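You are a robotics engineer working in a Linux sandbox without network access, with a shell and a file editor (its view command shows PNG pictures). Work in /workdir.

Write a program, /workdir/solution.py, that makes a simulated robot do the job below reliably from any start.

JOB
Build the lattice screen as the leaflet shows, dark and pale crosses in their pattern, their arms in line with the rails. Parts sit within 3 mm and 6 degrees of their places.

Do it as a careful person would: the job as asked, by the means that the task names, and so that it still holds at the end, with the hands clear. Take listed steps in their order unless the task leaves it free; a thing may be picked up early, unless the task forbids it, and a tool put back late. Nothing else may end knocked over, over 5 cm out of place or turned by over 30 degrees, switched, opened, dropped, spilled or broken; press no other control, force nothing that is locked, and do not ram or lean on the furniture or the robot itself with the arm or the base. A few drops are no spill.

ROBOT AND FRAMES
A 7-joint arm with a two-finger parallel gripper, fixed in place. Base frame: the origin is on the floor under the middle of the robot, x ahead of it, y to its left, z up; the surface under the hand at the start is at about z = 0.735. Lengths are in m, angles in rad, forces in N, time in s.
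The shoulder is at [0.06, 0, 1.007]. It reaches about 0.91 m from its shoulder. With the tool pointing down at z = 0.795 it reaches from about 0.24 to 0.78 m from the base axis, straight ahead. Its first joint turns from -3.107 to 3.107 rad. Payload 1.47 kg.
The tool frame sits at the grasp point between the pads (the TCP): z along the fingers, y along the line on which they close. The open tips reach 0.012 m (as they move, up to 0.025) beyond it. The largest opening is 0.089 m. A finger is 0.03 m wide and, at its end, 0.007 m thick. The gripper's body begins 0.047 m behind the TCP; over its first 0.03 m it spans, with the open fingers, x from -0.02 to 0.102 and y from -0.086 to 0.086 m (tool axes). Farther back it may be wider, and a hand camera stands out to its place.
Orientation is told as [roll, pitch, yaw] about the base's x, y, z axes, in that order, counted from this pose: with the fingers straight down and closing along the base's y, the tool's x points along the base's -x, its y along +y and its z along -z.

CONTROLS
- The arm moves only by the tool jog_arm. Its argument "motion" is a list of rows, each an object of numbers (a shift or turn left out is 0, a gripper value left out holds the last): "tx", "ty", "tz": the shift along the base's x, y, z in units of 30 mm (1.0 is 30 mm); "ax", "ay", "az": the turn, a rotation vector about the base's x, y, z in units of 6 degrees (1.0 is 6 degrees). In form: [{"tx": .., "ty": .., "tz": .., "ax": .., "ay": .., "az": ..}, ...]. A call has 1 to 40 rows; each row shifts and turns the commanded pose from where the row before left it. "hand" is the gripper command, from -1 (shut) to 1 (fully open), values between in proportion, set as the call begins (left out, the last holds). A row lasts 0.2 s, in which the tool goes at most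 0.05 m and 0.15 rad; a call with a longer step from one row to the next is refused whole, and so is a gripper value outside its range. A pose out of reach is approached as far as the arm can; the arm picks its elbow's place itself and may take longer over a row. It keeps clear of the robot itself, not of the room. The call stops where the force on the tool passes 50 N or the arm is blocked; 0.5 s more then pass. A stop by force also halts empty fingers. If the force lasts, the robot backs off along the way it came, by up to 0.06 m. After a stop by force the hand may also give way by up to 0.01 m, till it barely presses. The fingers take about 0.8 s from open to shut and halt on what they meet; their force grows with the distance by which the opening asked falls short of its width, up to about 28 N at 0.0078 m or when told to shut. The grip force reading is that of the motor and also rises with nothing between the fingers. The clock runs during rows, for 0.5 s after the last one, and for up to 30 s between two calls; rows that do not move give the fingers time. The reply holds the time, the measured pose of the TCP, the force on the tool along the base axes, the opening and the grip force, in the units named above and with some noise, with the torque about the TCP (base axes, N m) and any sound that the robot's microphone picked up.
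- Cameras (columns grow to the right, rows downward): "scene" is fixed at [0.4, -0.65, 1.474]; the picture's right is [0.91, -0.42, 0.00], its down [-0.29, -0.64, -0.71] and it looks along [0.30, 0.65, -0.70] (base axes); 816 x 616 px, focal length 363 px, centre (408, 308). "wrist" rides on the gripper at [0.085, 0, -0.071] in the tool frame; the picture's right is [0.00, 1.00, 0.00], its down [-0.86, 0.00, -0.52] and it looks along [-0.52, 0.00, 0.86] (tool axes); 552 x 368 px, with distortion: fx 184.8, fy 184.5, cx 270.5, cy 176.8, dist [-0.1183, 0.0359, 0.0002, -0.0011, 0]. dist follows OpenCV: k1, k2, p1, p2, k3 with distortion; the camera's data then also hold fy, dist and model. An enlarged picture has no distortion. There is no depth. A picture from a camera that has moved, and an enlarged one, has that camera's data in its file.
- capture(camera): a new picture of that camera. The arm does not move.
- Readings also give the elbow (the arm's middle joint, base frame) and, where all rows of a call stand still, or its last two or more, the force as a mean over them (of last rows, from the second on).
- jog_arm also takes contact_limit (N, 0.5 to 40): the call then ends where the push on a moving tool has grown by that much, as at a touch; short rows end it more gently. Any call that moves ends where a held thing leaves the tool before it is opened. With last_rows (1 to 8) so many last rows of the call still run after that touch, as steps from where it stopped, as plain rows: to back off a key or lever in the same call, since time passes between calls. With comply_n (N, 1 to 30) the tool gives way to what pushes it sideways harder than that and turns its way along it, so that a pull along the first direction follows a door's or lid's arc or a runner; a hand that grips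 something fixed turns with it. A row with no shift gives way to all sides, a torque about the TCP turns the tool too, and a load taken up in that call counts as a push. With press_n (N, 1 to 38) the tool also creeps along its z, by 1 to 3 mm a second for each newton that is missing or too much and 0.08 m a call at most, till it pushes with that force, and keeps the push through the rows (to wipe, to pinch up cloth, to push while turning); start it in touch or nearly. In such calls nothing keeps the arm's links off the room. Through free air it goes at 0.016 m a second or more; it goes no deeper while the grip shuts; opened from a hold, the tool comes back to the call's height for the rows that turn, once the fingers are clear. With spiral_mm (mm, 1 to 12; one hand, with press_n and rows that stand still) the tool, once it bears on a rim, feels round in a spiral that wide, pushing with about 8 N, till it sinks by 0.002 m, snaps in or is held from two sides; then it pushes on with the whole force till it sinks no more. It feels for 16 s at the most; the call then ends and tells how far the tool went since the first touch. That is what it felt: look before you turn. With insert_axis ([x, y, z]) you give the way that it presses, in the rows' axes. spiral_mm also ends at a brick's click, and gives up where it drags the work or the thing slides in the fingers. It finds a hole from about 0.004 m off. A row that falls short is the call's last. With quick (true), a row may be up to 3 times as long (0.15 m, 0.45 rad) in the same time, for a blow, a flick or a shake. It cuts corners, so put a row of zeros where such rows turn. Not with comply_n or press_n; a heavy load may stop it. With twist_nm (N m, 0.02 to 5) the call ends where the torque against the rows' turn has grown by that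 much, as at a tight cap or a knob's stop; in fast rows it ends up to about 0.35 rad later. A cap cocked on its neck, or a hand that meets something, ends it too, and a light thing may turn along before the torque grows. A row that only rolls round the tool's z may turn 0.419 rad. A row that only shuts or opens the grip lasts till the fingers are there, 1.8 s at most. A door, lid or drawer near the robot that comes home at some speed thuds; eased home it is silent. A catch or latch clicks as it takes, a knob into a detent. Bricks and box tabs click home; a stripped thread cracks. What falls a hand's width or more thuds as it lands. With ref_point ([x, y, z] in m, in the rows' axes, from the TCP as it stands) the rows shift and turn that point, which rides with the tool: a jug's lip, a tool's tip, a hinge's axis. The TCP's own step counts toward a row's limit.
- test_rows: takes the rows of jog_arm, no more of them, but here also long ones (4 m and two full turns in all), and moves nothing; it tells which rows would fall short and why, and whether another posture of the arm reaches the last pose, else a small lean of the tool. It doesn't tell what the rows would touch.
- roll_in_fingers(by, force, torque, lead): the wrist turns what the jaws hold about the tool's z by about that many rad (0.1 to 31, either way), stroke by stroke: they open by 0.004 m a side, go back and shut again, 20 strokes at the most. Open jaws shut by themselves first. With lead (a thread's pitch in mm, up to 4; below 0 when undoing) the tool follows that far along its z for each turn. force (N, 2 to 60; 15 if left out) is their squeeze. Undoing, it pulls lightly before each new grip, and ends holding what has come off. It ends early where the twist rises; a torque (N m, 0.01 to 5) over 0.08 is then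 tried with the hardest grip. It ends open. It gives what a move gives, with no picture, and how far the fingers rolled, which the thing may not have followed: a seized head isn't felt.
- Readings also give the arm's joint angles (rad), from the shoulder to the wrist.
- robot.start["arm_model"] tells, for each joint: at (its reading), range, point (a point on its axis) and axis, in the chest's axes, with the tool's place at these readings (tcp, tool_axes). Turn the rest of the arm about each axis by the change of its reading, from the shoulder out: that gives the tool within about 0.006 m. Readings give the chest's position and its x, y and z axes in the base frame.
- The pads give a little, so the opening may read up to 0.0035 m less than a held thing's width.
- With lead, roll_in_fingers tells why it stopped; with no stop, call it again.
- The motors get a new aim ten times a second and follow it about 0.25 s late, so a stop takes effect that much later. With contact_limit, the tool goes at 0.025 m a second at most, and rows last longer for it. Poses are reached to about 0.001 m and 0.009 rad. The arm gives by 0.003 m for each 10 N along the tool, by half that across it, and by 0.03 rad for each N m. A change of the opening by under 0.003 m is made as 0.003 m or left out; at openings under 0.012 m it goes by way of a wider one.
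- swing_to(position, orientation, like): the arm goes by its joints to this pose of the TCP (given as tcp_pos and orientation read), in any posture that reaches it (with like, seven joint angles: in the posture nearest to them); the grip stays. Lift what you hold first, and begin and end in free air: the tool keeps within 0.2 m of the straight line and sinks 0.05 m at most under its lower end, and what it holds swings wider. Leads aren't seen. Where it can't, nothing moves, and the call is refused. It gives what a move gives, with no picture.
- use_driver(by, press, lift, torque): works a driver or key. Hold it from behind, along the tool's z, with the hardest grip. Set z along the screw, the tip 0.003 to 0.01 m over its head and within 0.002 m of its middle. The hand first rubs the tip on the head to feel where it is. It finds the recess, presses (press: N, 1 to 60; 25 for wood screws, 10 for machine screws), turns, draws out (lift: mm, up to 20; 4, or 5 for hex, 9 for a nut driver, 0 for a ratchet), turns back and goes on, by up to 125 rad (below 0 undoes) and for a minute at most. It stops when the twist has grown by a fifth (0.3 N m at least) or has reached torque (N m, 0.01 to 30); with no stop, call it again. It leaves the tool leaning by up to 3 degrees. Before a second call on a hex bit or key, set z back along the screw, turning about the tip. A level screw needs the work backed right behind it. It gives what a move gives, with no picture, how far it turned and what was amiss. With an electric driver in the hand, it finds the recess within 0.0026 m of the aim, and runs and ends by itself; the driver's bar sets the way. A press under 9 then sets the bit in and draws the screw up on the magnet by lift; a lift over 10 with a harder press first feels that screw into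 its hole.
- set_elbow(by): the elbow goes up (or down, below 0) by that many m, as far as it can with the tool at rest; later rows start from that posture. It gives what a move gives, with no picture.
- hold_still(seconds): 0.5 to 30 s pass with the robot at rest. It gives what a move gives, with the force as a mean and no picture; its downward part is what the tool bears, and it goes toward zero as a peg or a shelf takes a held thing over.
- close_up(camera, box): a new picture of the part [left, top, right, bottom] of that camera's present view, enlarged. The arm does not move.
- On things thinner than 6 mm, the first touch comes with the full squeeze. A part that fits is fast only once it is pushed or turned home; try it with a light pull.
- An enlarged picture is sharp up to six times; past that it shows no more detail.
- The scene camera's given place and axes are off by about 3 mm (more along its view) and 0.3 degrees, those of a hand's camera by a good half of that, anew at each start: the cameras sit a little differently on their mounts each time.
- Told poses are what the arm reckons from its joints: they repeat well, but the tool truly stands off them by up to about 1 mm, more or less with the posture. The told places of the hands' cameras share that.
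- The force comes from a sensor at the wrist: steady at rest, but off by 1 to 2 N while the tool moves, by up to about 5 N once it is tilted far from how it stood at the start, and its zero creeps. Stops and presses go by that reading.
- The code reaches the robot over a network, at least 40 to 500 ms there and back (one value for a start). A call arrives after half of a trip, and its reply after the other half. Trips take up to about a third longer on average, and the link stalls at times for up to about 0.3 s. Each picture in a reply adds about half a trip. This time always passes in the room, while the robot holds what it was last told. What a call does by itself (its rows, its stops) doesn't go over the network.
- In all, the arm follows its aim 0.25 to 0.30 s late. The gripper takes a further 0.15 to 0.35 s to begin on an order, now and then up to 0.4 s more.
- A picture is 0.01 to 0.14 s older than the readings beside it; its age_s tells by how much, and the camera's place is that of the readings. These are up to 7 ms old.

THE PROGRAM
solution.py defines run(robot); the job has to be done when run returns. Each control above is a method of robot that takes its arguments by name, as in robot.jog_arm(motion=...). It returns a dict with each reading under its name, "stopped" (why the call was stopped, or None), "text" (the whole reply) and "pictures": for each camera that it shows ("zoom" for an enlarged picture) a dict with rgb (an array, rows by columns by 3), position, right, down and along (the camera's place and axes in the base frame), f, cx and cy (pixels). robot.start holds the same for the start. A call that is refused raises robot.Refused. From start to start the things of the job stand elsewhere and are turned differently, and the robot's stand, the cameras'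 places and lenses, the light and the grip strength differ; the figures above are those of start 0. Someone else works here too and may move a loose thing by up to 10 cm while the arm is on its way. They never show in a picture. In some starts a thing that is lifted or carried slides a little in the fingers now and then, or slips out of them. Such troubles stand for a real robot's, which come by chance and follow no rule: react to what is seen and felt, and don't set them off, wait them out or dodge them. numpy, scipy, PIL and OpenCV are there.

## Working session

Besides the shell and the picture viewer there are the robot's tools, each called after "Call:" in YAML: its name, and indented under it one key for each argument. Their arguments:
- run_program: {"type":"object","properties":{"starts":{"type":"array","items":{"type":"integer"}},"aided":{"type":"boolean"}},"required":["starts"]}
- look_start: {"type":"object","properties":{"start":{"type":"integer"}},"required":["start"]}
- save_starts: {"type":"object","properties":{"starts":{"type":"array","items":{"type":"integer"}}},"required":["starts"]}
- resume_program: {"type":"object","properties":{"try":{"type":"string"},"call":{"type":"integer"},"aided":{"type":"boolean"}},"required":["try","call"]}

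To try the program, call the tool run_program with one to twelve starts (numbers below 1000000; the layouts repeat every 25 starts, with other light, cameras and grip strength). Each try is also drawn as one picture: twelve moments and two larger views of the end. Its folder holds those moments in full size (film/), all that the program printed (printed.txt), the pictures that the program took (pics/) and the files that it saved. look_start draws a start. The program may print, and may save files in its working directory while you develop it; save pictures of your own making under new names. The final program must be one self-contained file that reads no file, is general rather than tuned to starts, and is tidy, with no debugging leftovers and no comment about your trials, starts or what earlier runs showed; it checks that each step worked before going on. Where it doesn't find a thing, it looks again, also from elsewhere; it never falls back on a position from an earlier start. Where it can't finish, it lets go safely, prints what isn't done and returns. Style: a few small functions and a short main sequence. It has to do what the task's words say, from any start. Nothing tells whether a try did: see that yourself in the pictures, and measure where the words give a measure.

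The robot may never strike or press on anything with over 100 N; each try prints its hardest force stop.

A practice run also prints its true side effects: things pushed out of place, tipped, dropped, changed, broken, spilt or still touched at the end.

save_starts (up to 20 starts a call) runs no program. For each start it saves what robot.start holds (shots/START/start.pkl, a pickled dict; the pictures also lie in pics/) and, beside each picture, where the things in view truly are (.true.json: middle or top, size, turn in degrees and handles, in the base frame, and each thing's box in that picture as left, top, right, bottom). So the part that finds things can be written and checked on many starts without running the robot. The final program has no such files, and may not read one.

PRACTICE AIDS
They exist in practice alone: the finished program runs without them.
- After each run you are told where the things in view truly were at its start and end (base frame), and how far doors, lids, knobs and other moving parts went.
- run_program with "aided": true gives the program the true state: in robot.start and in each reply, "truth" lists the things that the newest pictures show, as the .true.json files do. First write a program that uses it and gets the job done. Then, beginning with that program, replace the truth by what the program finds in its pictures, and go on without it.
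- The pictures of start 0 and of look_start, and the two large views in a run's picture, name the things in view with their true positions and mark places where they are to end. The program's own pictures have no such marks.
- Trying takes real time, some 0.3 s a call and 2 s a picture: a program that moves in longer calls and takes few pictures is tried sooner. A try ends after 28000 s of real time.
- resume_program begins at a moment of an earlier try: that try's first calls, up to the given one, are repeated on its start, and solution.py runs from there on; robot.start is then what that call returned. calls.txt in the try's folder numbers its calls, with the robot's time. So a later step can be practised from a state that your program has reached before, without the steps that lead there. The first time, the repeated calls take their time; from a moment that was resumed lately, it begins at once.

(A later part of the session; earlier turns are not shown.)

Call:
run_program:
  starts: [0,1,2,3,4,5,6,7,8,9,10,11]

```text
start 0: the program ran to its end; ended at 66 s after 68 calls; force stops 0; side effects: none; picture: runs/005_start0/film.png
truly, at the start (base frame, m): dark turned cross middle [0.152, 0.474, 0.762], turned -49.0 degrees; pale turned cross middle [0.564, 0.031, 0.778], turned 135.0 degrees; pale turned cross middle [0.405, 0.234, 0.778], turned 94.0 degrees; dark turned cross middle [0.228, 0.461, 0.782], turned -150.0 degrees; lattice rail middle [0.213, 0.595, 0.753], turned -45.0 degrees; pale turned cross middle [0.759, 0.233, 0.778], turned 138.0 degrees; dark turned cross middle [0.032, 0.501, 0.778], turned -109.0 degrees; dark turned cross middle [0.346, 0.337, 0.778], turned -140.0 degrees; pale turned cross middle [0.334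, 0.211, 0.778], turned -107.0 degrees; lattice rail middle [0.263, 0.645, 0.753], turned -45.0 degrees; dark turned cross middle [0.205, 0.361, 0.778], turned 31.0 degrees; pale turned cross middle [0.404, 0.127, 0.778], turned -138.0 degrees; pale turned cross middle [0.301, 0.272, 0.778], turned -177.0 degrees; dark turned cross middle [0.073, 0.627, 0.778], turned 102.0 degrees; lattice rail middle [0.631, 0.142, 0.753], turned -88.0 degrees; arched crest middle [0.484, 0.453, 0.768], turned -20.0 degrees
truly, at the end (base frame, m): dark turned cross middle [0.152, 0.474, 0.762], turned -49.0 degrees; pale turned cross middle [0.564, 0.031, 0.778], turned 135.0 degrees; pale turned cross middle [0.405, 0.234, 0.778], turned 94.0 degrees; dark turned cross middle [0.228, 0.461, 0.782], turned -150.0 degrees; lattice rail middle [0.213, 0.595, 0.753], turned -45.0 degrees; pale turned cross middle [0.759, 0.233, 0.778], turned 138.0 degrees; dark turned cross middle [0.032, 0.501, 0.778], turned -109.0 degrees; dark turned cross middle [0.346, 0.337, 0.778], turned -140.0 degrees; pale turned cross middle [0.334, 0.211, 0.778], turned -107.0 degrees; lattice rail middle [0.263, 0.645, 0.753], turned -45.0 degrees; dark turned cross middle [0.205, 0.361, 0.778], turned 31.0 degrees; pale turned cross middle [0.404, 0.127, 0.778], turned -138.0 degrees; pale turned cross middle [0.301, 0.272, 0.778], turned -177.0 degrees; dark turned cross middle [0.073, 0.627, 0.778], turned 102.0 degrees; lattice rail middle [0.631, 0.142, 0.753], turned -88.0 degrees; arched crest middle [0.484, 0.453, 0.768], turned -20.0 degrees
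-0.038, 1.19, 1.089] None {}
go [0.4038 0.2341 1.    ] -225 0 | 42.5 [0.4032, 0.2344, 1.0] [0.007, 0.004, 2.356] F [0.1, -0.1, 0.3] T [0.02, 0.03, 0.0] gap 0.0887 0.0 [1.344, -0.257, -0.677, 2.149, -0.175, 1.204, 1.532] None {}
hand 1 | 43.6 [0.4039, 0.2342, 1.0002] [0.007, 0.002, 2.356] F [0.2, 0.0, 0.1] T [0.0, 0.03, 0.0] gap 0.0887 0.1 [1.344, -0.255, -0.679, 2.147, -0.173, 1.206, 1.529] None {}
go [0.2977 0.3401 1.    ] -225 0 | 45.7 [0.2973, 0.3402, 1.0004] [-0.002, 0.0, 2.353] F [0.0, -0.3, 0.4] T [0.06, 0.02, 0.0] gap 0.0887 0.1 [1.431, -0.227, -0.431, 2.161, -0.103, 1.187, 1.838] None {}
hand 1 | 46.8 [0.2974, 0.3401, 1.0004] [-0.002, -0.002, 2.353] F [0.1, -0.1, 0.1] T [0.02, 0.02, 0.0] gap 0.0887 0.1 [1.431, -0.227, -0.431, 2.161, -0.099, 1.187, 1.834] None {}
go [0.1916 0.4462 1.    ] -225 0 | 48.8 [0.1913, 0.4461, 1.0002] [-0.002, 0.0, 2.353] F [0.3, -0.1, 0.2] T [0.03, 0.05, 0.0] gap 0.0887 0.1 [1.531, -0.037, -0.243, 1.986, -0.01, 1.189, 2.082] None {}
hand 1 | 49.9 [0.1913, 0.446, 1.0001] [-0.002, -0.002, 2.353] F [0.0, -0.4, 0.0] T [0.06, 0.0, 0.0] gap 0.0887 0.1 [1.531, -0.038, -0.243, 1.988, -0.009, 1.189, 2.08] None {}
go [0.0856 0.5523 1.    ] -225 0 | 52.7 [0.0868, 0.5523, 0.9999] [0.0, -0.002, 2.356] F [0.2, 0.1, -0.1] T [-0.01, 0.04, -0.01] gap 0.0887 0.0 [1.707, 0.267, -0.213, 1.614, 0.059, 1.264, 2.267] None {}
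hand 1 | 54.5 [0.0864, 0.5527, 1.0002] [0.0, -0.002, 2.356] F [0.1, -0.3, 0.5] T [0.05, 0.02, -0.01] gap 0.0887 0.1 [1.707, 0.269, -0.213, 1.613, 0.059, 1.265, 2.269] None {}
go [7.000e-04 6.371e-01 1.000e+00] -225 0 | 56.7 [0.0009, 0.637, 0.9993] [0.002, 0.004, 2.356] F [0.3, 0.3, 0.0] T [-0.03, 0.04, -0.01] gap 0.0887 0.0 [1.751, 0.635, -0.148, 1.065, 0.087, 1.45, 2.407] None {}
hand 1 | 57.8 [0.0011, 0.6369, 0.9998] [0.002, 0.002, 2.356] F [0.1, 0.2, 0.0] T [-0.02, 0.03, -0.02] gap 0.0887 0.0 [1.751, 0.632, -0.147, 1.068, 0.087, 1.449, 2.405] None {}
go [0.3189 0.3189 1.    ] -225 0 | 61.5 [0.3186, 0.3194, 0.9997] [0.002, 0.0, 2.358] F [0.4, 0.2, 0.0] T [-0.02, 0.06, -0.01] gap 0.0887 0.0 [1.421, -0.244, -0.487, 2.173, -0.12, 1.19, 1.777] None {}
go [0.2977 0.2977 1.    ] -285 -20 | 63.7 [0.2982, 0.2971, 0.9994] [-0.004, -0.347, 1.311] F [0.1, -0.1, 0.0] T [0.01, 0.02, 0.0] gap 0.0887 0.1 [1.189, -0.593, -0.33, 2.566, -0.059, 0.824, 2.749] None {}
hand 1 | 64.8 [0.2984, 0.2974, 0.9997] [-0.005, -0.347, 1.312] F [0.0, -0.1, 0.1] T [0.0, 0.01, -0.01] gap 0.0887 0.1 [1.19, -0.592, -0.33, 2.564, -0.059, 0.824, 2.745] None {}

start 1: the program ran to its end; ended at 52 s after 68 calls; force stops 0; side effects: none; picture: runs/005_start1/film.png
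truly, at the start (base frame, m): dark turned cross middle [0.231, 0.449, 0.778], turned -111.0 degrees; pale turned cross middle [0.498, 0.178, 0.778], turned -9.0 degrees; pale turned cross middle [0.383, 0.414, 0.778], turned -170.0 degrees; dark turned cross middle [0.288, 0.385, 0.778], turned -40.0 degrees; lattice rail middle [0.284, 0.666, 0.753], turned -45.0 degrees; pale turned cross middle [0.358, 0.358, 0.778], turned 107.0 degrees; dark turned cross middle [0.107, 0.597, 0.778], turned 94.0 degrees; dark turned cross middle [0.138, 0.68, 0.778], turned -153.0 degrees; pale turned cross middle [0.421, 0.291, 0.778], turned -41.0 degrees; lattice rail middle [0.327, 0.765, 0.753], turned 126.0 degrees; dark turned cross middle [0.245, 0.641, 0.778], turned -42.0 degrees; pale turned cross middle [0.638, 0.098, 0.778], turned 66.0 degrees; pale turned cross middle [0.463, 0.316, 0.778], turned -70.0 degrees; dark turned cross middle [0.155, 0.547, 0.778], turned 117.0 degrees; lattice rail middle [0.659, 0.291, 0.753], turned -45.0 degrees; arched crest middle [0.817, 0.329, 0.768], turned -81.0 degrees
truly, at the end (base frame, m): dark turned cross middle [0.231, 0.449, 0.778], turned -111.0 degrees; pale turned cross middle [0.498, 0.178, 0.778], turned -9.0 degrees; pale turned cross middle [0.383, 0.414, 0.778], turned -170.0 degrees; dark turned cross middle [0.288, 0.385, 0.778], turned -40.0 degrees; lattice rail middle [0.284, 0.666, 0.753], turned -45.0 degrees; pale turned cross middle [0.358, 0.358, 0.778], turned 107.0 degrees; dark turned cross middle [0.107, 0.597, 0.778], turned 94.0 degrees; dark turned cross middle [0.138, 0.68, 0.778], turned -153.0 degrees; pale turned cross middle [0.421, 0.291, 0.778], turned -41.0 degrees; lattice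 rail middle [0.327, 0.765, 0.753], turned 126.0 degrees; dark turned cross middle [0.245, 0.641, 0.778], turned -42.0 degrees; pale turned cross middle [0.638, 0.098, 0.778], turned 66.0 degrees; pale turned cross middle [0.463, 0.316, 0.778], turned -70.0 degrees; dark turned cross middle [0.155, 0.547, 0.778], turned 117.0 degrees; lattice rail middle [0.659, 0.291, 0.753], turned -45.0 degrees; arched crest middle [0.817, 0.329, 0.768], turned -81.0 degrees
.04, 0.0] gap 0.089 0.0 [1.248, 0.534, -1.157, 1.564, 0.497, 1.377, 0.826] None {}
go [0.4745 0.3048 1.    ] -225 0 | 34.4 [0.4737, 0.3049, 1.0003] [0.0, 0.002, 2.355] F [0.0, 0.2, 0.1] T [-0.01, 0.01, 0.0] gap 0.089 0.0 [1.766, 0.375, -1.311, 1.775, 0.377, 1.285, 1.15] None {}
hand 1 | 35.4 [0.4742, 0.3045, 1.0003] [0.0, 0.0, 2.355] F [0.1, 0.2, 0.0] T [-0.02, 0.02, 0.0] gap 0.089 0.1 [1.763, 0.377, -1.309, 1.773, 0.379, 1.286, 1.148] None {}
go [0.3684 0.4108 1.    ] -225 0 | 37.0 [0.3692, 0.4113, 1.0001] [0.0, 0.003, 2.355] F [0.6, -0.6, 0.2] T [0.09, 0.07, 0.0] gap 0.089 0.1 [2.061, 0.387, -1.319, 1.773, 0.386, 1.288, 1.436] None {}
hand 1 | 38.0 [0.369, 0.4116, 1.0001] [0.0, 0.003, 2.355] F [0.3, 0.0, 0.3] T [0.0, 0.05, 0.0] gap 0.089 0.0 [2.059, 0.387, -1.318, 1.773, 0.387, 1.288, 1.435] None {}
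go [0.2623 0.5169 1.    ] -225 0 | 39.5 [0.2626, 0.5162, 1.0003] [0.0, 0.005, 2.353] F [0.5, -0.3, 0.4] T [0.03, 0.06, 0.0] gap 0.089 0.0 [2.108, 0.534, -1.182, 1.58, 0.496, 1.37, 1.662] None {}
hand 1 | 40.5 [0.2616, 0.5168, 0.9999] [0.0, 0.002, 2.356] F [0.1, -0.1, -0.2] T [0.01, 0.02, 0.0] gap 0.089 0.0 [2.107, 0.532, -1.18, 1.58, 0.497, 1.368, 1.66] None {}
go [0.1563 0.623  1.    ] -225 0 | 42.1 [0.1575, 0.6225, 0.9994] [0.0, 0.005, 2.359] F [-0.1, 0.6, 0.2] T [-0.09, -0.02, 0.0] gap 0.089 0.0 [1.948, 0.759, -0.942, 1.119, 0.586, 1.525, 1.915] None {}
hand 1 | 43.0 [0.1571, 0.6226, 1.0003] [0.0, 0.002, 2.361] F [-0.3, 0.3, 0.1] T [-0.05, -0.04, 0.0] gap 0.089 0.1 [1.95, 0.756, -0.942, 1.121, 0.586, 1.524, 1.913] None {}
go [0.0714 0.7078 1.    ] -225 0 | 44.7 [0.1003, 0.6785, 0.9994] [-0.002, -0.004, 2.356] F [0.1, 0.6, -0.3] T [-0.09, 0.01, 0.0] gap 0.089 0.1 [1.635, 1.079, -0.737, 0.353, 0.654, 1.787, 2.18] None {}
hand 1 | 45.7 [0.1, 0.6784, 0.9996] [0.0, -0.004, 2.358] F [-0.2, 0.3, -0.2] T [-0.04, -0.03, 0.0] gap 0.089 0.1 [1.651, 1.065, -0.742, 0.387, 0.651, 1.775, 2.171] None {}
go [0.3896 0.3896 1.    ] -225 0 | 48.8 [0.389, 0.3891, 0.9993] [-0.002, -0.007, 2.36] F [-0.3, 0.6, 0.4] T [-0.08, -0.03, 0.0] gap 0.089 0.1 [1.95, 0.272, -1.204, 1.806, 0.276, 1.246, 1.449] None {}
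go [0.3684 0.3684 1.    ] -285 -20 | 51.0 [0.3679, 0.3685, 1.0007] [0.0, -0.346, 1.304] F [0.1, 0.6, -0.2] T [-0.08, 0.03, -0.01] gap 0.089 0.0 [1.836, -0.347, -0.944, 2.255, -0.199, 0.782, 2.834] None {}
hand 1 | 52.0 [0.3681, 0.3684, 1.0009] [0.0, -0.344, 1.306] F [0.2, 0.6, -0.1] T [-0.09, 0.03, 0.0] gap 0.089 0.0 [1.84, -0.347, -0.948, 2.253, -0.197, 0.785, 2.829] None {}

start 2: the program ran to its end; ended at 64 s after 68 calls; force stops 0; side effects: none; picture: runs/005_start2/film.png
truly, at the start (base frame, m): dark turned cross middle [0.133, 0.552, 0.761], turned 136.0 degrees; pale turned cross middle [0.235, 0.277, 0.778], turned 67.0 degrees; pale turned cross middle [0.539, 0.055, 0.778], turned 137.0 degrees; dark turned cross middle [-0.051, 0.565, 0.745], turned -126.0 degrees; lattice rail middle [0.178, 0.56, 0.753], turned -45.0 degrees; pale turned cross middle [0.32, 0.212, 0.778], turned 23.0 degrees; dark turned cross middle [-0.01, 0.477, 0.778], turned 173.0 degrees; dark turned cross middle [0.303, 0.276, 0.778], turned -118.0 degrees; pale turned cross middle [0.436, 0.154, 0.778], turned -13.0 degrees; lattice rail middle [0.266, 0.667, 0.753], turned 23.0 degrees; dark turned cross middle [0.211, 0.343, 0.778], turned -118.0 degrees; pale turned cross middle [0.581, 0.084, 0.778], turned -169.0 degrees; pale turned cross middle [0.768, 0.137, 0.745], turned 75.0 degrees; dark turned cross middle [0.055, 0.574, 0.778], turned -151.0 degrees; lattice rail middle [0.553, 0.185, 0.753], turned -45.0 degrees; arched crest middle [0.456, 0.4, 0.768], turned 155.0 degrees
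truly, at the end (base frame, m): dark turned cross middle [0.133, 0.552, 0.761], turned 136.0 degrees; pale turned cross middle [0.235, 0.277, 0.778], turned 67.0 degrees; pale turned cross middle [0.539, 0.055, 0.778], turned 137.0 degrees; dark turned cross middle [-0.051, 0.565, 0.745], turned -126.0 degrees; lattice rail middle [0.178, 0.56, 0.753], turned -45.0 degrees; pale turned cross middle [0.32, 0.212, 0.778], turned 23.0 degrees; dark turned cross middle [-0.01, 0.477, 0.778], turned 173.0 degrees; dark turned cross middle [0.303, 0.276, 0.778], turned -118.0 degrees; pale turned cross middle [0.436, 0.154, 0.778], turned -13.0 degrees; lattice rail middle [0.266, 0.667, 0.753], turned 23.0 degrees; dark turned cross middle [0.211, 0.343, 0.778], turned -118.0 degrees; pale turned cross middle [0.581, 0.084, 0.778], turned -169.0 degrees; pale turned cross middle [0.768, 0.137, 0.745], turned 75.0 degrees; dark turned cross middle [0.055, 0.574, 0.778], turned -151.0 degrees; lattice rail middle [0.553, 0.185, 0.753], turned -45.0 degrees; arched crest middle [0.456, 0.4, 0.768], turned 155.0 degrees
.258] None {}
go [0.3684 0.1987 1.    ] -225 0 | 40.1 [0.368, 0.1985, 1.0004] [-0.003, 0.003, 2.356] F [-0.3, -0.5, -0.1] T [0.08, -0.04, 0.0] gap 0.0888 0.1 [1.354, -0.487, -0.661, 2.304, -0.312, 1.246, 1.639] None {}
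hand 1 | 41.2 [0.3681, 0.1983, 1.0002] [-0.002, 0.002, 2.356] F [0.0, -0.3, -0.3] T [0.05, -0.01, -0.01] gap 0.0888 0.0 [1.354, -0.487, -0.663, 2.302, -0.311, 1.246, 1.635] None {}
go [0.2623 0.3048 1.    ] -225 0 | 43.0 [0.2621, 0.3054, 1.0001] [0.005, 0.0, 2.356] F [-0.1, -0.5, 0.0] T [0.08, -0.03, 0.0] gap 0.0888 0.1 [1.494, -0.408, -0.44, 2.304, -0.18, 1.222, 1.932] None {}
hand 1 | 44.0 [0.2625, 0.3049, 1.0001] [0.007, -0.002, 2.358] F [-0.5, -0.5, -0.1] T [0.08, -0.08, 0.0] gap 0.0888 0.0 [1.494, -0.408, -0.443, 2.304, -0.178, 1.222, 1.93] None {}
go [0.1563 0.4108 1.    ] -225 0 | 46.5 [0.1575, 0.4112, 0.9997] [0.0, 0.0, 2.356] F [-0.3, -0.2, -0.2] T [0.03, -0.06, 0.0] gap 0.0888 0.0 [1.593, -0.182, -0.237, 2.136, -0.045, 1.183, 2.161] None {}
hand 1 | 48.4 [0.1566, 0.4118, 0.9997] [0.0, 0.0, 2.358] F [-0.2, -0.2, -0.4] T [0.03, -0.04, -0.01] gap 0.0888 0.1 [1.593, -0.18, -0.236, 2.135, -0.045, 1.183, 2.162] None {}
go [0.0502 0.5169 1.    ] -225 0 | 50.9 [0.0509, 0.5165, 1.0009] [0.0, 0.0, 2.356] F [-0.2, -0.2, -0.4] T [0.02, -0.04, 0.0] gap 0.0888 0.1 [1.674, 0.136, -0.091, 1.778, 0.012, 1.227, 2.363] None {}
hand 1 | 52.8 [0.0502, 0.517, 1.0009] [0.0, 0.0, 2.356] F [-0.1, -0.1, -0.2] T [0.01, -0.03, 0.0] gap 0.0888 0.2 [1.674, 0.14, -0.091, 1.775, 0.012, 1.227, 2.365] None {}
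go [-0.0346  0.6017  1.    ] -225 0 | 55.1 [-0.0341, 0.6014, 1.0009] [-0.002, 0.0, 2.358] F [-0.4, -0.3, -0.4] T [0.05, -0.07, -0.01] gap 0.0888 0.0 [1.806, 0.48, -0.112, 1.302, 0.052, 1.361, 2.48] None {}
hand 1 | 56.9 [-0.0349, 0.6007, 0.9995] [0.0, 0.0, 2.358] F [-0.4, -0.2, -0.3] T [0.04, -0.06, 0.0] gap 0.0888 0.0 [1.808, 0.478, -0.112, 1.309, 0.052, 1.358, 2.482] None {}
go [0.2835 0.2835 1.    ] -225 0 | 60.4 [0.2837, 0.2841, 0.9993] [0.0, 0.0, 2.349] F [-0.3, -0.1, -0.5] T [0.02, -0.05, -0.01] gap 0.0888 0.0 [1.464, -0.442, -0.482, 2.323, -0.213, 1.222, 1.888] None {}
go [0.2623 0.2623 1.    ] -285 -20 | 62.6 [0.2616, 0.2627, 1.0] [-0.009, -0.349, 1.309] F [-0.4, -0.2, -0.2] T [0.04, -0.06, -0.02] gap 0.0888 0.1 [1.147, -0.803, -0.272, 2.693, -0.093, 0.906, 2.801] None {}
hand 1 | 63.7 [0.2616, 0.2628, 1.0001] [-0.009, -0.347, 1.313] F [-0.5, -0.1, -0.2] T [0.03, -0.07, -0.02] gap 0.0888 0.0 [1.147, -0.801, -0.274, 2.691, -0.093, 0.906, 2.798] None {}

start 3: the program ran to its end; ended at 71 s after 68 calls; force stops 0; side effects: none; picture: runs/005_start3/film.png
truly, at the start (base frame, m): dark turned cross middle [0.071, 0.541, 0.778], turned 144.0 degrees; pale turned cross middle [0.341, 0.26, 0.778], turned -103.0 degrees; pale turned cross middle [0.337, 0.389, 0.778], turned -148.0 degrees; dark turned cross middle [-0.013, 0.643, 0.778], turned -16.0 degrees; lattice rail middle [0.128, 0.767, 0.753], turned -56.0 degrees; pale turned cross middle [0.308, 0.339, 0.778], turned 133.0 degrees; dark turned cross middle [0.222, 0.632, 0.778], turned 138.0 degrees; dark turned cross middle [0.166, 0.537, 0.778], turned 77.0 degrees; pale turned cross middle [0.134, 0.467, 0.778], turned 148.0 degrees; lattice rail middle [0.228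, 0.751, 0.753], turned -45.0 degrees; dark turned cross middle [0.03, 0.723, 0.778], turned 175.0 degrees; pale turned cross middle [0.726, 0.375, 0.778], turned 2.0 degrees; pale turned cross middle [0.521, 0.19, 0.778], turned 99.0 degrees; dark turned cross middle [0.064, 0.633, 0.761], turned -56.0 degrees; lattice rail middle [0.554, 0.284, 0.753], turned -53.0 degrees; arched crest middle [0.552, 0.422, 0.772], turned 44.0 degrees
truly, at the end (base frame, m): dark turned cross middle [0.071, 0.541, 0.778], turned 144.0 degrees; pale turned cross middle [0.341, 0.26, 0.778], turned -103.0 degrees; pale turned cross middle [0.337, 0.389, 0.778], turned -148.0 degrees; dark turned cross middle [-0.013, 0.643, 0.778], turned -16.0 degrees; lattice rail middle [0.128, 0.767, 0.753], turned -56.0 degrees; pale turned cross middle [0.308, 0.339, 0.778], turned 133.0 degrees; dark turned cross middle [0.222, 0.632, 0.778], turned 138.0 degrees; dark turned cross middle [0.166, 0.537, 0.778], turned 77.0 degrees; pale turned cross middle [0.134, 0.467, 0.778], turned 148.0 degrees; lattice rail middle [0.228, 0.751, 0.753], turned -45.0 degrees; dark turned cross middle [0.03, 0.723, 0.778], turned 175.0 degrees; pale turned cross middle [0.726, 0.375, 0.778], turned 2.0 degrees; pale turned cross middle [0.521, 0.19, 0.778], turned 99.0 degrees; dark turned cross middle [0.064, 0.633, 0.761], turned -56.0 degrees; lattice rail middle [0.554, 0.284, 0.753], turned -53.0 degrees; arched crest middle [0.552, 0.422, 0.772], turned 44.0 degrees
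1.239, 1.941, 0.003, 1.203, 1.306] None {}
go [0.3684 0.3401 1.    ] -225 0 | 44.7 [0.3689, 0.3396, 0.9995] [0.003, 0.003, 2.353] F [0.0, 0.1, -0.1] T [-0.01, -0.01, 0.0] gap 0.0887 0.0 [1.901, -0.101, -1.028, 2.002, -0.096, 1.197, 1.698] None {}
hand 1 | 45.9 [0.3691, 0.3394, 0.9995] [0.004, 0.0, 2.354] F [-0.1, 0.0, 0.2] T [-0.01, -0.02, 0.0] gap 0.0887 0.0 [1.901, -0.101, -1.03, 2.002, -0.094, 1.197, 1.695] None {}
go [0.2623 0.4462 1.    ] -225 0 | 48.3 [0.2618, 0.447, 1.0005] [-0.005, 0.0, 2.358] F [0.2, -0.2, 0.4] T [0.01, 0.01, 0.01] gap 0.0887 0.0 [1.977, 0.068, -0.853, 1.89, 0.052, 1.203, 1.89] None {}
hand 1 | 49.4 [0.2619, 0.4465, 1.0] [-0.003, -0.001, 2.36] F [-0.2, 0.2, 0.1] T [-0.04, -0.03, 0.0] gap 0.0887 0.0 [1.977, 0.066, -0.853, 1.894, 0.054, 1.199, 1.887] None {}
go [0.1563 0.5523 1.    ] -225 0 | 51.9 [0.1568, 0.5521, 1.0] [-0.005, 0.002, 2.358] F [0.7, -0.3, 0.2] T [0.03, 0.08, 0.0] gap 0.0887 0.0 [2.053, 0.384, -0.803, 1.574, 0.279, 1.3, 1.997] None {}
hand 1 | 53.1 [0.1562, 0.5523, 0.9999] [-0.005, -0.001, 2.36] F [0.0, 0.0, 0.1] T [0.0, 0.01, 0.0] gap 0.0887 0.1 [2.053, 0.384, -0.801, 1.576, 0.281, 1.299, 1.995] None {}
go [0.0502 0.6583 1.    ] -225 0 | 55.5 [0.0517, 0.6583, 1.0002] [0.003, 0.003, 2.354] F [-0.2, 0.2, 0.1] T [-0.03, -0.03, 0.0] gap 0.0887 0.1 [1.871, 0.817, -0.628, 0.857, 0.442, 1.578, 2.197] None {}
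hand 1 | 56.8 [0.0508, 0.6578, 0.9999] [0.003, 0.001, 2.356] F [-0.2, 0.0, 0.1] T [-0.01, -0.03, 0.01] gap 0.0887 0.0 [1.874, 0.813, -0.628, 0.866, 0.442, 1.573, 2.197] None {}
go [-0.0346  0.7432  1.    ] -225 0 | 59.0 [0.0294, 0.6772, 0.9986] [0.002, 0.003, 2.353] F [0.0, 0.0, -0.1] T [0.0, 0.0, 0.01] gap 0.0887 0.1 [1.71, 1.056, -0.524, 0.363, 0.459, 1.768, 2.318] None {}
hand 1 | 60.2 [0.0293, 0.6772, 0.999] [0.002, 0.001, 2.353] F [-0.1, 0.0, 0.0] T [-0.01, -0.02, 0.01] gap 0.0887 0.0 [1.721, 1.042, -0.527, 0.393, 0.457, 1.756, 2.313] None {}
go [0.2835 0.425  1.    ] -225 0 | 64.6 [0.283, 0.4253, 1.0] [0.001, 0.0, 2.355] F [-0.2, 0.1, -0.2] T [-0.01, -0.04, 0.01] gap 0.0887 0.0 [1.873, 0.024, -0.792, 1.925, 0.019, 1.201, 1.861] None {}
go [0.2623 0.4038 1.    ] -285 -20 | 67.0 [0.2622, 0.4038, 0.9998] [0.004, -0.355, 1.306] F [0.2, 0.2, -0.3] T [-0.01, 0.01, 0.01] gap 0.0887 0.0 [1.674, -0.375, -0.557, 2.382, -0.185, 0.738, 3.065] None {}
hand 1 | 69.0 [0.262, 0.4041, 1.0001] [0.003, -0.354, 1.309] F [0.4, 0.4, -0.1] T [-0.05, 0.05, 0.02] gap 0.0887 0.0 [1.676, -0.374, -0.559, 2.381, -0.185, 0.74, 3.063] None {}

start 4: the program ran to its end; ended at 67 s after 68 calls; force stops 0; side effects: none; picture: runs/005_start4/film.png
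truly, at the start (base frame, m): dark turned cross middle [0.254, 0.4, 0.778], turned 96.0 degrees; pale turned cross middle [0.368, 0.233, 0.778], turned -178.0 degrees; pale turned cross middle [0.286, 0.352, 0.778], turned -147.0 degrees; dark turned cross middle [0.109, 0.602, 0.778], turned 81.0 degrees; lattice rail middle [0.213, 0.666, 0.753], turned -45.0 degrees; pale turned cross middle [0.445, 0.273, 0.778], turned -99.0 degrees; dark turned cross middle [0.054, 0.541, 0.778], turned 4.0 degrees; dark turned cross middle [0.209, 0.588, 0.778], turned 19.0 degrees; pale turned cross middle [0.602, 0.162, 0.778], turned 50.0 degrees; lattice rail middle [0.3, 0.793, 0.753], turned -97.0 degrees; dark turned cross middle [0.296, 0.429, 0.778], turned -34.0 degrees; pale turned cross middle [0.409, 0.343, 0.778], turned -175.0 degrees; pale turned cross middle [0.548, 0.079, 0.778], turned 18.0 degrees; dark turned cross middle [0.184, 0.435, 0.778], turned -13.0 degrees; lattice rail middle [0.62, 0.27, 0.753], turned 125.0 degrees; arched crest middle [0.608, 0.433, 0.768], turned 129.0 degrees
truly, at the end (base frame, m): dark turned cross middle [0.254, 0.4, 0.778], turned 96.0 degrees; pale turned cross middle [0.368, 0.233, 0.778], turned -178.0 degrees; pale turned cross middle [0.286, 0.352, 0.778], turned -147.0 degrees; dark turned cross middle [0.109, 0.602, 0.778], turned 81.0 degrees; lattice rail middle [0.213, 0.666, 0.753], turned -45.0 degrees; pale turned cross middle [0.445, 0.273, 0.778], turned -99.0 degrees; dark turned cross middle [0.054, 0.541, 0.778], turned 4.0 degrees; dark turned cross middle [0.209, 0.588, 0.778], turned 19.0 degrees; pale turned cross middle [0.602, 0.162, 0.778], turned 50.0 degrees; lattice rail middle [0.3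, 0.793, 0.753], turned -97.0 degrees; dark turned cross middle [0.296, 0.429, 0.778], turned -34.0 degrees; pale turned cross middle [0.409, 0.343, 0.778], turned -175.0 degrees; dark turned cross middle [0.184, 0.435, 0.778], turned -13.0 degrees; lattice rail middle [0.62, 0.27, 0.753], turned 125.0 degrees; arched crest middle [0.608, 0.433, 0.768], turned 129.0 degrees; turned finial middle [0.416, 0.593, 0.766], turned -137.0 degrees
6, 0.218, 1.227, 1.033] None {}
go [0.4038 0.3048 1.    ] -225 0 | 43.1 [0.4037, 0.3037, 1.0002] [0.0, 0.002, 2.353] F [0.0, -0.4, -0.1] T [0.05, -0.02, 0.0] gap 0.0888 0.1 [2.388, 0.326, -1.805, 1.997, 0.333, 1.241, 1.248] None {}
hand 1 | 44.2 [0.4039, 0.3044, 1.0002] [0.0, 0.0, 2.356] F [0.0, 0.2, -0.1] T [-0.04, 0.0, -0.01] gap 0.0888 0.1 [2.386, 0.325, -1.801, 1.995, 0.333, 1.243, 1.246] None {}
go [0.2977 0.4108 1.    ] -225 0 | 47.2 [0.298, 0.4106, 1.0] [0.0, 0.0, 2.354] F [0.0, 0.2, -0.3] T [-0.03, -0.01, 0.0] gap 0.0888 0.1 [2.513, 0.44, -1.672, 1.929, 0.456, 1.292, 1.482] None {}
hand 1 | 49.1 [0.2969, 0.411, 1.0] [0.0, 0.0, 2.354] F [0.1, 0.1, -0.2] T [-0.03, 0.01, -0.01] gap 0.0888 0.0 [2.515, 0.44, -1.672, 1.927, 0.456, 1.292, 1.484] None {}
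go [0.1916 0.5169 1.    ] -225 0 | 51.3 [0.1921, 0.5171, 0.9997] [0.001, 0.004, 2.355] F [-0.2, 0.0, -0.5] T [-0.01, -0.01, -0.01] gap 0.0888 0.0 [2.33, 0.457, -1.236, 1.681, 0.442, 1.328, 1.803] None {}
hand 1 | 52.4 [0.1918, 0.5171, 0.9999] [0.002, 0.0, 2.356] F [0.1, 0.2, -0.1] T [-0.03, 0.01, -0.01] gap 0.0888 0.0 [2.334, 0.456, -1.237, 1.684, 0.443, 1.325, 1.801] None {}
go [0.0856 0.623  1.    ] -225 0 | 54.5 [0.0868, 0.6226, 0.9998] [0.0, 0.004, 2.355] F [-0.3, -0.1, -0.4] T [0.01, -0.04, -0.02] gap 0.0888 0.1 [1.976, 0.646, -0.716, 1.185, 0.407, 1.454, 2.105] None {}
hand 1 | 55.7 [0.0858, 0.6232, 0.9998] [0.002, 0.0, 2.356] F [0.2, 0.1, -0.3] T [-0.02, 0.03, -0.01] gap 0.0888 0.1 [1.977, 0.646, -0.716, 1.183, 0.41, 1.452, 2.105] None {}
go [7.000e-04 7.078e-01 1.000e+00] -225 0 | 57.8 [0.0288, 0.6792, 0.9996] [-0.005, -0.002, 2.358] F [0.5, -0.1, -0.2] T [0.0, 0.08, -0.01] gap 0.0888 0.0 [1.74, 1.019, -0.538, 0.443, 0.454, 1.726, 2.3] None {}
hand 1 | 58.9 [0.029, 0.6791, 0.9999] [-0.005, -0.002, 2.358] F [0.0, 0.0, -0.1] T [-0.01, 0.0, -0.01] gap 0.0888 0.0 [1.742, 1.018, -0.538, 0.445, 0.456, 1.726, 2.299] None {}
go [0.3189 0.3896 1.    ] -225 0 | 62.6 [0.3192, 0.3893, 0.9991] [-0.002, 0.004, 2.358] F [0.4, -0.2, -0.1] T [0.02, 0.05, -0.01] gap 0.0888 0.0 [1.709, -0.035, -0.714, 1.977, -0.028, 1.19, 1.789] None {}
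go [0.2977 0.3684 1.    ] -285 -20 | 64.9 [0.2974, 0.3679, 0.9998] [0.009, -0.349, 1.308] F [-0.8, 0.5, 0.1] T [-0.08, -0.1, -0.05] gap 0.0888 0.1 [1.553, -0.421, -0.559, 2.41, -0.154, 0.763, 2.927] None {}
hand 1 | 66.1 [0.2979, 0.369, 1.0005] [0.007, -0.349, 1.306] F [-0.9, 0.2, 0.1] T [-0.03, -0.13, -0.06] gap 0.0888 0.0 [1.555, -0.417, -0.559, 2.405, -0.154, 0.766, 2.927] None {}

start 5: the program ran to its end; ended at 69 s after 68 calls; force stops 0; side effects: none; picture: runs/005_start5/film.png
truly, at the start (base frame, m): dark turned cross middle [0.322, 0.277, 0.778], turned 95.0 degrees; pale turned cross middle [0.34, 0.179, 0.778], turned -120.0 degrees; pale turned cross middle [0.265, 0.315, 0.778], turned -5.0 degrees; dark turned cross middle [-0.077, 0.559, 0.745], turned -165.0 degrees; lattice rail middle [0.178, 0.56, 0.753], turned -45.0 degrees; pale turned cross middle [0.737, 0.2, 0.778], turned -107.0 degrees; dark turned cross middle [0.001, 0.47, 0.778], turned 144.0 degrees; dark turned cross middle [0.28, 0.207, 0.778], turned -25.0 degrees; pale turned cross middle [0.395, 0.221, 0.778], turned 138.0 degrees; lattice rail middle [0.224, 0.67, 0.753], turned 1.0 degrees; dark turned cross middle [0.179, 0.482, 0.778], turned -95.0 degrees; pale turned cross middle [0.598, -0.021, 0.745], turned 180.0 degrees; pale turned cross middle [0.45, 0.009, 0.778], turned 161.0 degrees; dark turned cross middle [0.032, 0.565, 0.754], turned -143.0 degrees; lattice rail middle [0.57, 0.16, 0.753], turned -34.0 degrees; arched crest middle [0.687, 0.279, 0.768], turned 24.0 degrees
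truly, at the end (base frame, m): dark turned cross middle [0.322, 0.277, 0.778], turned 95.0 degrees; pale turned cross middle [0.34, 0.179, 0.778], turned -120.0 degrees; pale turned cross middle [0.265, 0.315, 0.778], turned -5.0 degrees; dark turned cross middle [-0.077, 0.559, 0.745], turned -165.0 degrees; lattice rail middle [0.178, 0.56, 0.753], turned -45.0 degrees; pale turned cross middle [0.737, 0.2, 0.778], turned -107.0 degrees; dark turned cross middle [0.001, 0.47, 0.778], turned 144.0 degrees; dark turned cross middle [0.28, 0.207, 0.778], turned -25.0 degrees; pale turned cross middle [0.395, 0.221, 0.778], turned 138.0 degrees; lattice rail middle [0.224, 0.67, 0.753], turned 1.0 degrees; dark turned cross middle [0.179, 0.482, 0.778], turned -95.0 degrees; pale turned cross middle [0.598, -0.021, 0.745], turned 180.0 degrees; dark turned cross middle [0.032, 0.565, 0.754], turned -143.0 degrees; lattice rail middle [0.57, 0.16, 0.753], turned -34.0 degrees; arched crest middle [0.687, 0.279, 0.768], turned 24.0 degrees; turned finial middle [0.425, 0.476, 0.766], turned -167.0 degrees
.834, 0.74, -1.95, 2.08, 0.688, 1.429, 0.445] None {}
go [0.3684 0.1987 1.    ] -225 0 | 45.1 [0.3675, 0.1989, 0.9993] [-0.002, 0.002, 2.358] F [0.4, 0.1, 0.3] T [0.0, 0.06, 0.0] gap 0.0888 0.1 [2.009, 1.356, -2.171, 2.204, 1.018, 1.892, 0.429] None {}
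hand 1 | 46.3 [0.3679, 0.1986, 0.9993] [-0.002, 0.0, 2.358] F [0.4, 0.0, 0.3] T [0.02, 0.07, 0.0] gap 0.0888 0.0 [2.007, 1.353, -2.169, 2.203, 1.018, 1.892, 0.428] None {}
go [0.2623 0.3048 1.    ] -225 0 | 48.8 [0.2622, 0.3044, 1.0006] [-0.002, 0.003, 2.358] F [0.4, -0.3, 0.2] T [0.04, 0.06, -0.01] gap 0.0888 0.2 [2.068, 1.761, -2.384, 2.157, 1.232, 2.342, 0.637] None {}
hand 1 | 50.0 [0.2623, 0.3044, 1.0006] [-0.002, 0.0, 2.358] F [0.4, -0.3, 0.2] T [0.05, 0.07, -0.01] gap 0.0888 0.0 [2.066, 1.759, -2.384, 2.157, 1.232, 2.342, 0.637] None {}
go [0.1563 0.4108 1.    ] -225 0 | 52.3 [0.1561, 0.4109, 1.0002] [0.007, 0.005, 2.358] F [0.6, -0.1, 0.2] T [0.03, 0.09, 0.0] gap 0.0888 0.1 [2.073, 1.916, -2.588, 1.972, 1.555, 2.627, 1.066] None {}
hand 1 | 53.5 [0.1566, 0.4106, 1.0006] [0.005, 0.0, 2.358] F [0.3, 0.0, 0.2] T [0.01, 0.06, 0.0] gap 0.0888 0.2 [2.073, 1.915, -2.585, 1.976, 1.557, 2.627, 1.066] None {}
go [0.0502 0.5169 1.    ] -225 0 | 55.8 [0.0505, 0.5171, 0.9996] [0.0, 0.006, 2.356] F [0.5, -0.1, -0.1] T [0.02, 0.09, 0.01] gap 0.0888 0.1 [2.028, 1.915, -2.754, 1.691, 2.131, 2.705, 1.714] None {}
hand 1 | 57.0 [0.0503, 0.5171, 0.9995] [0.0, 0.0, 2.356] F [0.4, -0.2, 0.0] T [0.04, 0.07, 0.01] gap 0.0888 0.2 [2.032, 1.916, -2.751, 1.698, 2.133, 2.704, 1.714] None {}
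go [-0.0346  0.6017  1.    ] -225 0 | 59.1 [-0.0346, 0.6019, 1.001] [-0.002, 0.005, 2.356] F [0.7, 0.0, 0.5] T [0.0, 0.1, 0.02] gap 0.0888 0.0 [2.011, 1.752, -2.782, 1.257, 2.484, 2.534, 2.164] None {}
hand 1 | 60.3 [-0.035, 0.6018, 1.0002] [-0.002, 0.0, 2.356] F [0.4, 0.2, 0.3] T [-0.02, 0.07, 0.0] gap 0.0888 0.1 [2.012, 1.758, -2.779, 1.265, 2.484, 2.532, 2.162] None {}
go [0.2835 0.2835 1.    ] -225 0 | 64.1 [0.2835, 0.2835, 1.0001] [0.0, -0.007, 2.358] F [0.4, 0.1, 0.4] T [-0.01, 0.06, -0.01] gap 0.0888 0.1 [2.019, 1.735, -2.365, 2.173, 1.21, 2.313, 0.559] None {}
go [0.2623 0.2623 1.    ] -285 -20 | 66.5 [0.2625, 0.263, 1.0004] [0.002, -0.349, 1.302] F [-0.1, 0.1, 0.5] T [-0.02, 0.01, 0.02] gap 0.0888 0.1 [2.08, 1.838, -2.487, 2.522, 1.367, 2.344, 1.59] None {}
hand 1 | 67.7 [0.2625, 0.2629, 1.0005] [0.003, -0.349, 1.304] F [-0.3, -0.1, 0.8] T [-0.02, -0.01, 0.01] gap 0.0888 0.1 [2.08, 1.838, -2.487, 2.524, 1.367, 2.344, 1.588] None {}

start 6: the program crashed; ended at 7 s after 8 calls; force stops 0; side effects: none; picture: runs/005_start6/film.png
truly, at the start (base frame, m): dark turned cross middle [0.515, 0.309, 0.778], turned 18.0 degrees; pale turned cross middle [0.362, 0.306, 0.778], turned 149.0 degrees; pale turned cross middle [0.462, 0.243, 0.778], turned 167.0 degrees; dark turned cross middle [0.438, 0.394, 0.778], turned -154.0 degrees; lattice rail middle [0.319, 0.631, 0.753], turned -45.0 degrees; pale turned cross middle [0.639, 0.258, 0.76], turned -36.0 degrees; dark turned cross middle [0.156, 0.656, 0.769], turned -161.0 degrees; dark turned cross middle [0.283, 0.406, 0.778], turned 41.0 degrees; pale turned cross middle [0.576, 0.19, 0.778], turned -60.0 degrees; lattice rail middle [0.358, 0.761, 0.753], turned -60.0 degrees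; dark turned cross middle [0.457, 0.345, 0.778], turned -150.0 degrees; pale turned cross middle [0.356, 0.384, 0.778], turned 98.0 degrees; pale turned cross middle [0.716, 0.17, 0.778], turned 142.0 degrees; dark turned cross middle [0.194, 0.465, 0.778], turned -59.0 degrees; lattice rail middle [0.694, 0.256, 0.753], turned -45.0 degrees; arched crest middle [0.761, 0.305, 0.772], turned -139.0 degrees
truly, at the end (base frame, m): dark turned cross middle [0.515, 0.309, 0.778], turned 18.0 degrees; pale turned cross middle [0.362, 0.306, 0.778], turned 149.0 degrees; pale turned cross middle [0.462, 0.243, 0.778], turned 167.0 degrees; dark turned cross middle [0.438, 0.394, 0.778], turned -154.0 degrees; lattice rail middle [0.319, 0.631, 0.753], turned -45.0 degrees; pale turned cross middle [0.639, 0.258, 0.76], turned -36.0 degrees; dark turned cross middle [0.156, 0.656, 0.769], turned -161.0 degrees; dark turned cross middle [0.283, 0.406, 0.778], turned 41.0 degrees; pale turned cross middle [0.576, 0.19, 0.778], turned -60.0 degrees; lattice rail middle [0.358, 0.761, 0.753], turned -60.0 degrees; dark turned cross middle [0.457, 0.345, 0.778], turned -150.0 degrees; pale turned cross middle [0.356, 0.384, 0.778], turned 98.0 degrees; pale turned cross middle [0.716, 0.17, 0.778], turned 142.0 degrees; dark turned cross middle [0.194, 0.465, 0.778], turned -59.0 degrees; lattice rail middle [0.694, 0.256, 0.753], turned -45.0 degrees; arched crest middle [0.761, 0.305, 0.772], turned -139.0 degrees
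go [0.425  0.3543 1.    ] -45 0 | 2.2 [0.4254, 0.3546, 1.0001] [0.002, -0.003, -0.784] F [0.0, 0.4, 0.5] T [-0.04, 0.0, 0.01] gap 0.0889 0.0 [2.793, -0.302, -1.881, 1.803, -0.305, 1.257, -1.365] None {}
hand 1 | 3.3 [0.4255, 0.3544, 1.0] [0.002, -0.003, -0.784] F [0.2, -0.1, 0.5] T [0.01, 0.02, 0.0] gap 0.0889 0.2 [2.791, -0.302, -1.88, 1.803, -0.305, 1.257, -1.365] None {}
go [0.128  0.6512 1.    ] -45 0 | 5.2 [0.3228, 0.4582, 1.0007] [0.004, 0.0, -0.791] F [0.5, 0.1, 0.4] T [-0.01, 0.06, 0.0] gap 0.0889 0.0 [3.061, -0.761, -1.574, 1.681, -0.766, 1.487, -0.785] None {}
hand 1 | 6.3 [0.3224, 0.4582, 1.0007] [0.004, 0.0, -0.789] F [0.2, 0.2, 0.1] T [-0.03, 0.03, 0.0] gap 0.0889 0.0 [3.061, -0.759, -1.574, 1.681, -0.764, 1.487, -0.789] None {}
Traceback (most recent call last):
  File "solution.py", line 45, in run
    a.zoom(W(u+sg*0.02,0.10,0.75),0.14)
    ~~~~~~^^^^^^^^^^^^^^^^^^^^^^^^^^^^^
  File "solution.py", line 26, in zoom
    return s.robot.close_up(camera='wrist',box=[float(a) for a in (max(0,u-half*1.5),max(0,w-half),min(552,u+half*1.5),min(368,w+half))])['pictures']['zoom']
           ~~~~~~~~~~~~~~~~^^^^^^^^^^^^^^^^^^^^^^^^^^^^^^^^^^^^^^^^^^^^^^^^^^^^^^^^^^^^^^^^^^^^^^^^^^^^^^^^^^^^^^^^^^^^^^^^^^^^^^^^^^^^^^
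Refused: -26.36221039270424 is not a number from 0 to 368

start 7: the program ran to its end; ended at 64 s after 68 calls; force stops 0; side effects: none; picture: runs/005_start7/film.png
truly, at the start (base frame, m): dark turned cross middle [0.2, 0.439, 0.778], turned -109.0 degrees; pale turned cross middle [0.362, 0.397, 0.778], turned 15.0 degrees; pale turned cross middle [0.334, 0.309, 0.778], turned -26.0 degrees; dark turned cross middle [0.175, 0.542, 0.778], turned -8.0 degrees; lattice rail middle [0.213, 0.666, 0.753], turned -45.0 degrees; pale turned cross middle [0.608, 0.146, 0.778], turned -148.0 degrees; dark turned cross middle [0.19, 0.615, 0.778], turned 47.0 degrees; dark turned cross middle [0.051, 0.585, 0.778], turned -73.0 degrees; pale turned cross middle [0.423, 0.311, 0.778], turned 161.0 degrees; lattice rail middle [0.262, 0.76, 0.753], turned 127.0 degrees; dark turned cross middle [0.284, 0.352, 0.778], turned 159.0 degrees; pale turned cross middle [0.523, 0.115, 0.778], turned 13.0 degrees; pale turned cross middle [0.557, 0.272, 0.761], turned 125.0 degrees; dark turned cross middle [0.261, 0.473, 0.778], turned 1.0 degrees; lattice rail middle [0.588, 0.291, 0.753], turned -45.0 degrees; arched crest middle [0.746, 0.347, 0.768], turned -2.0 degrees
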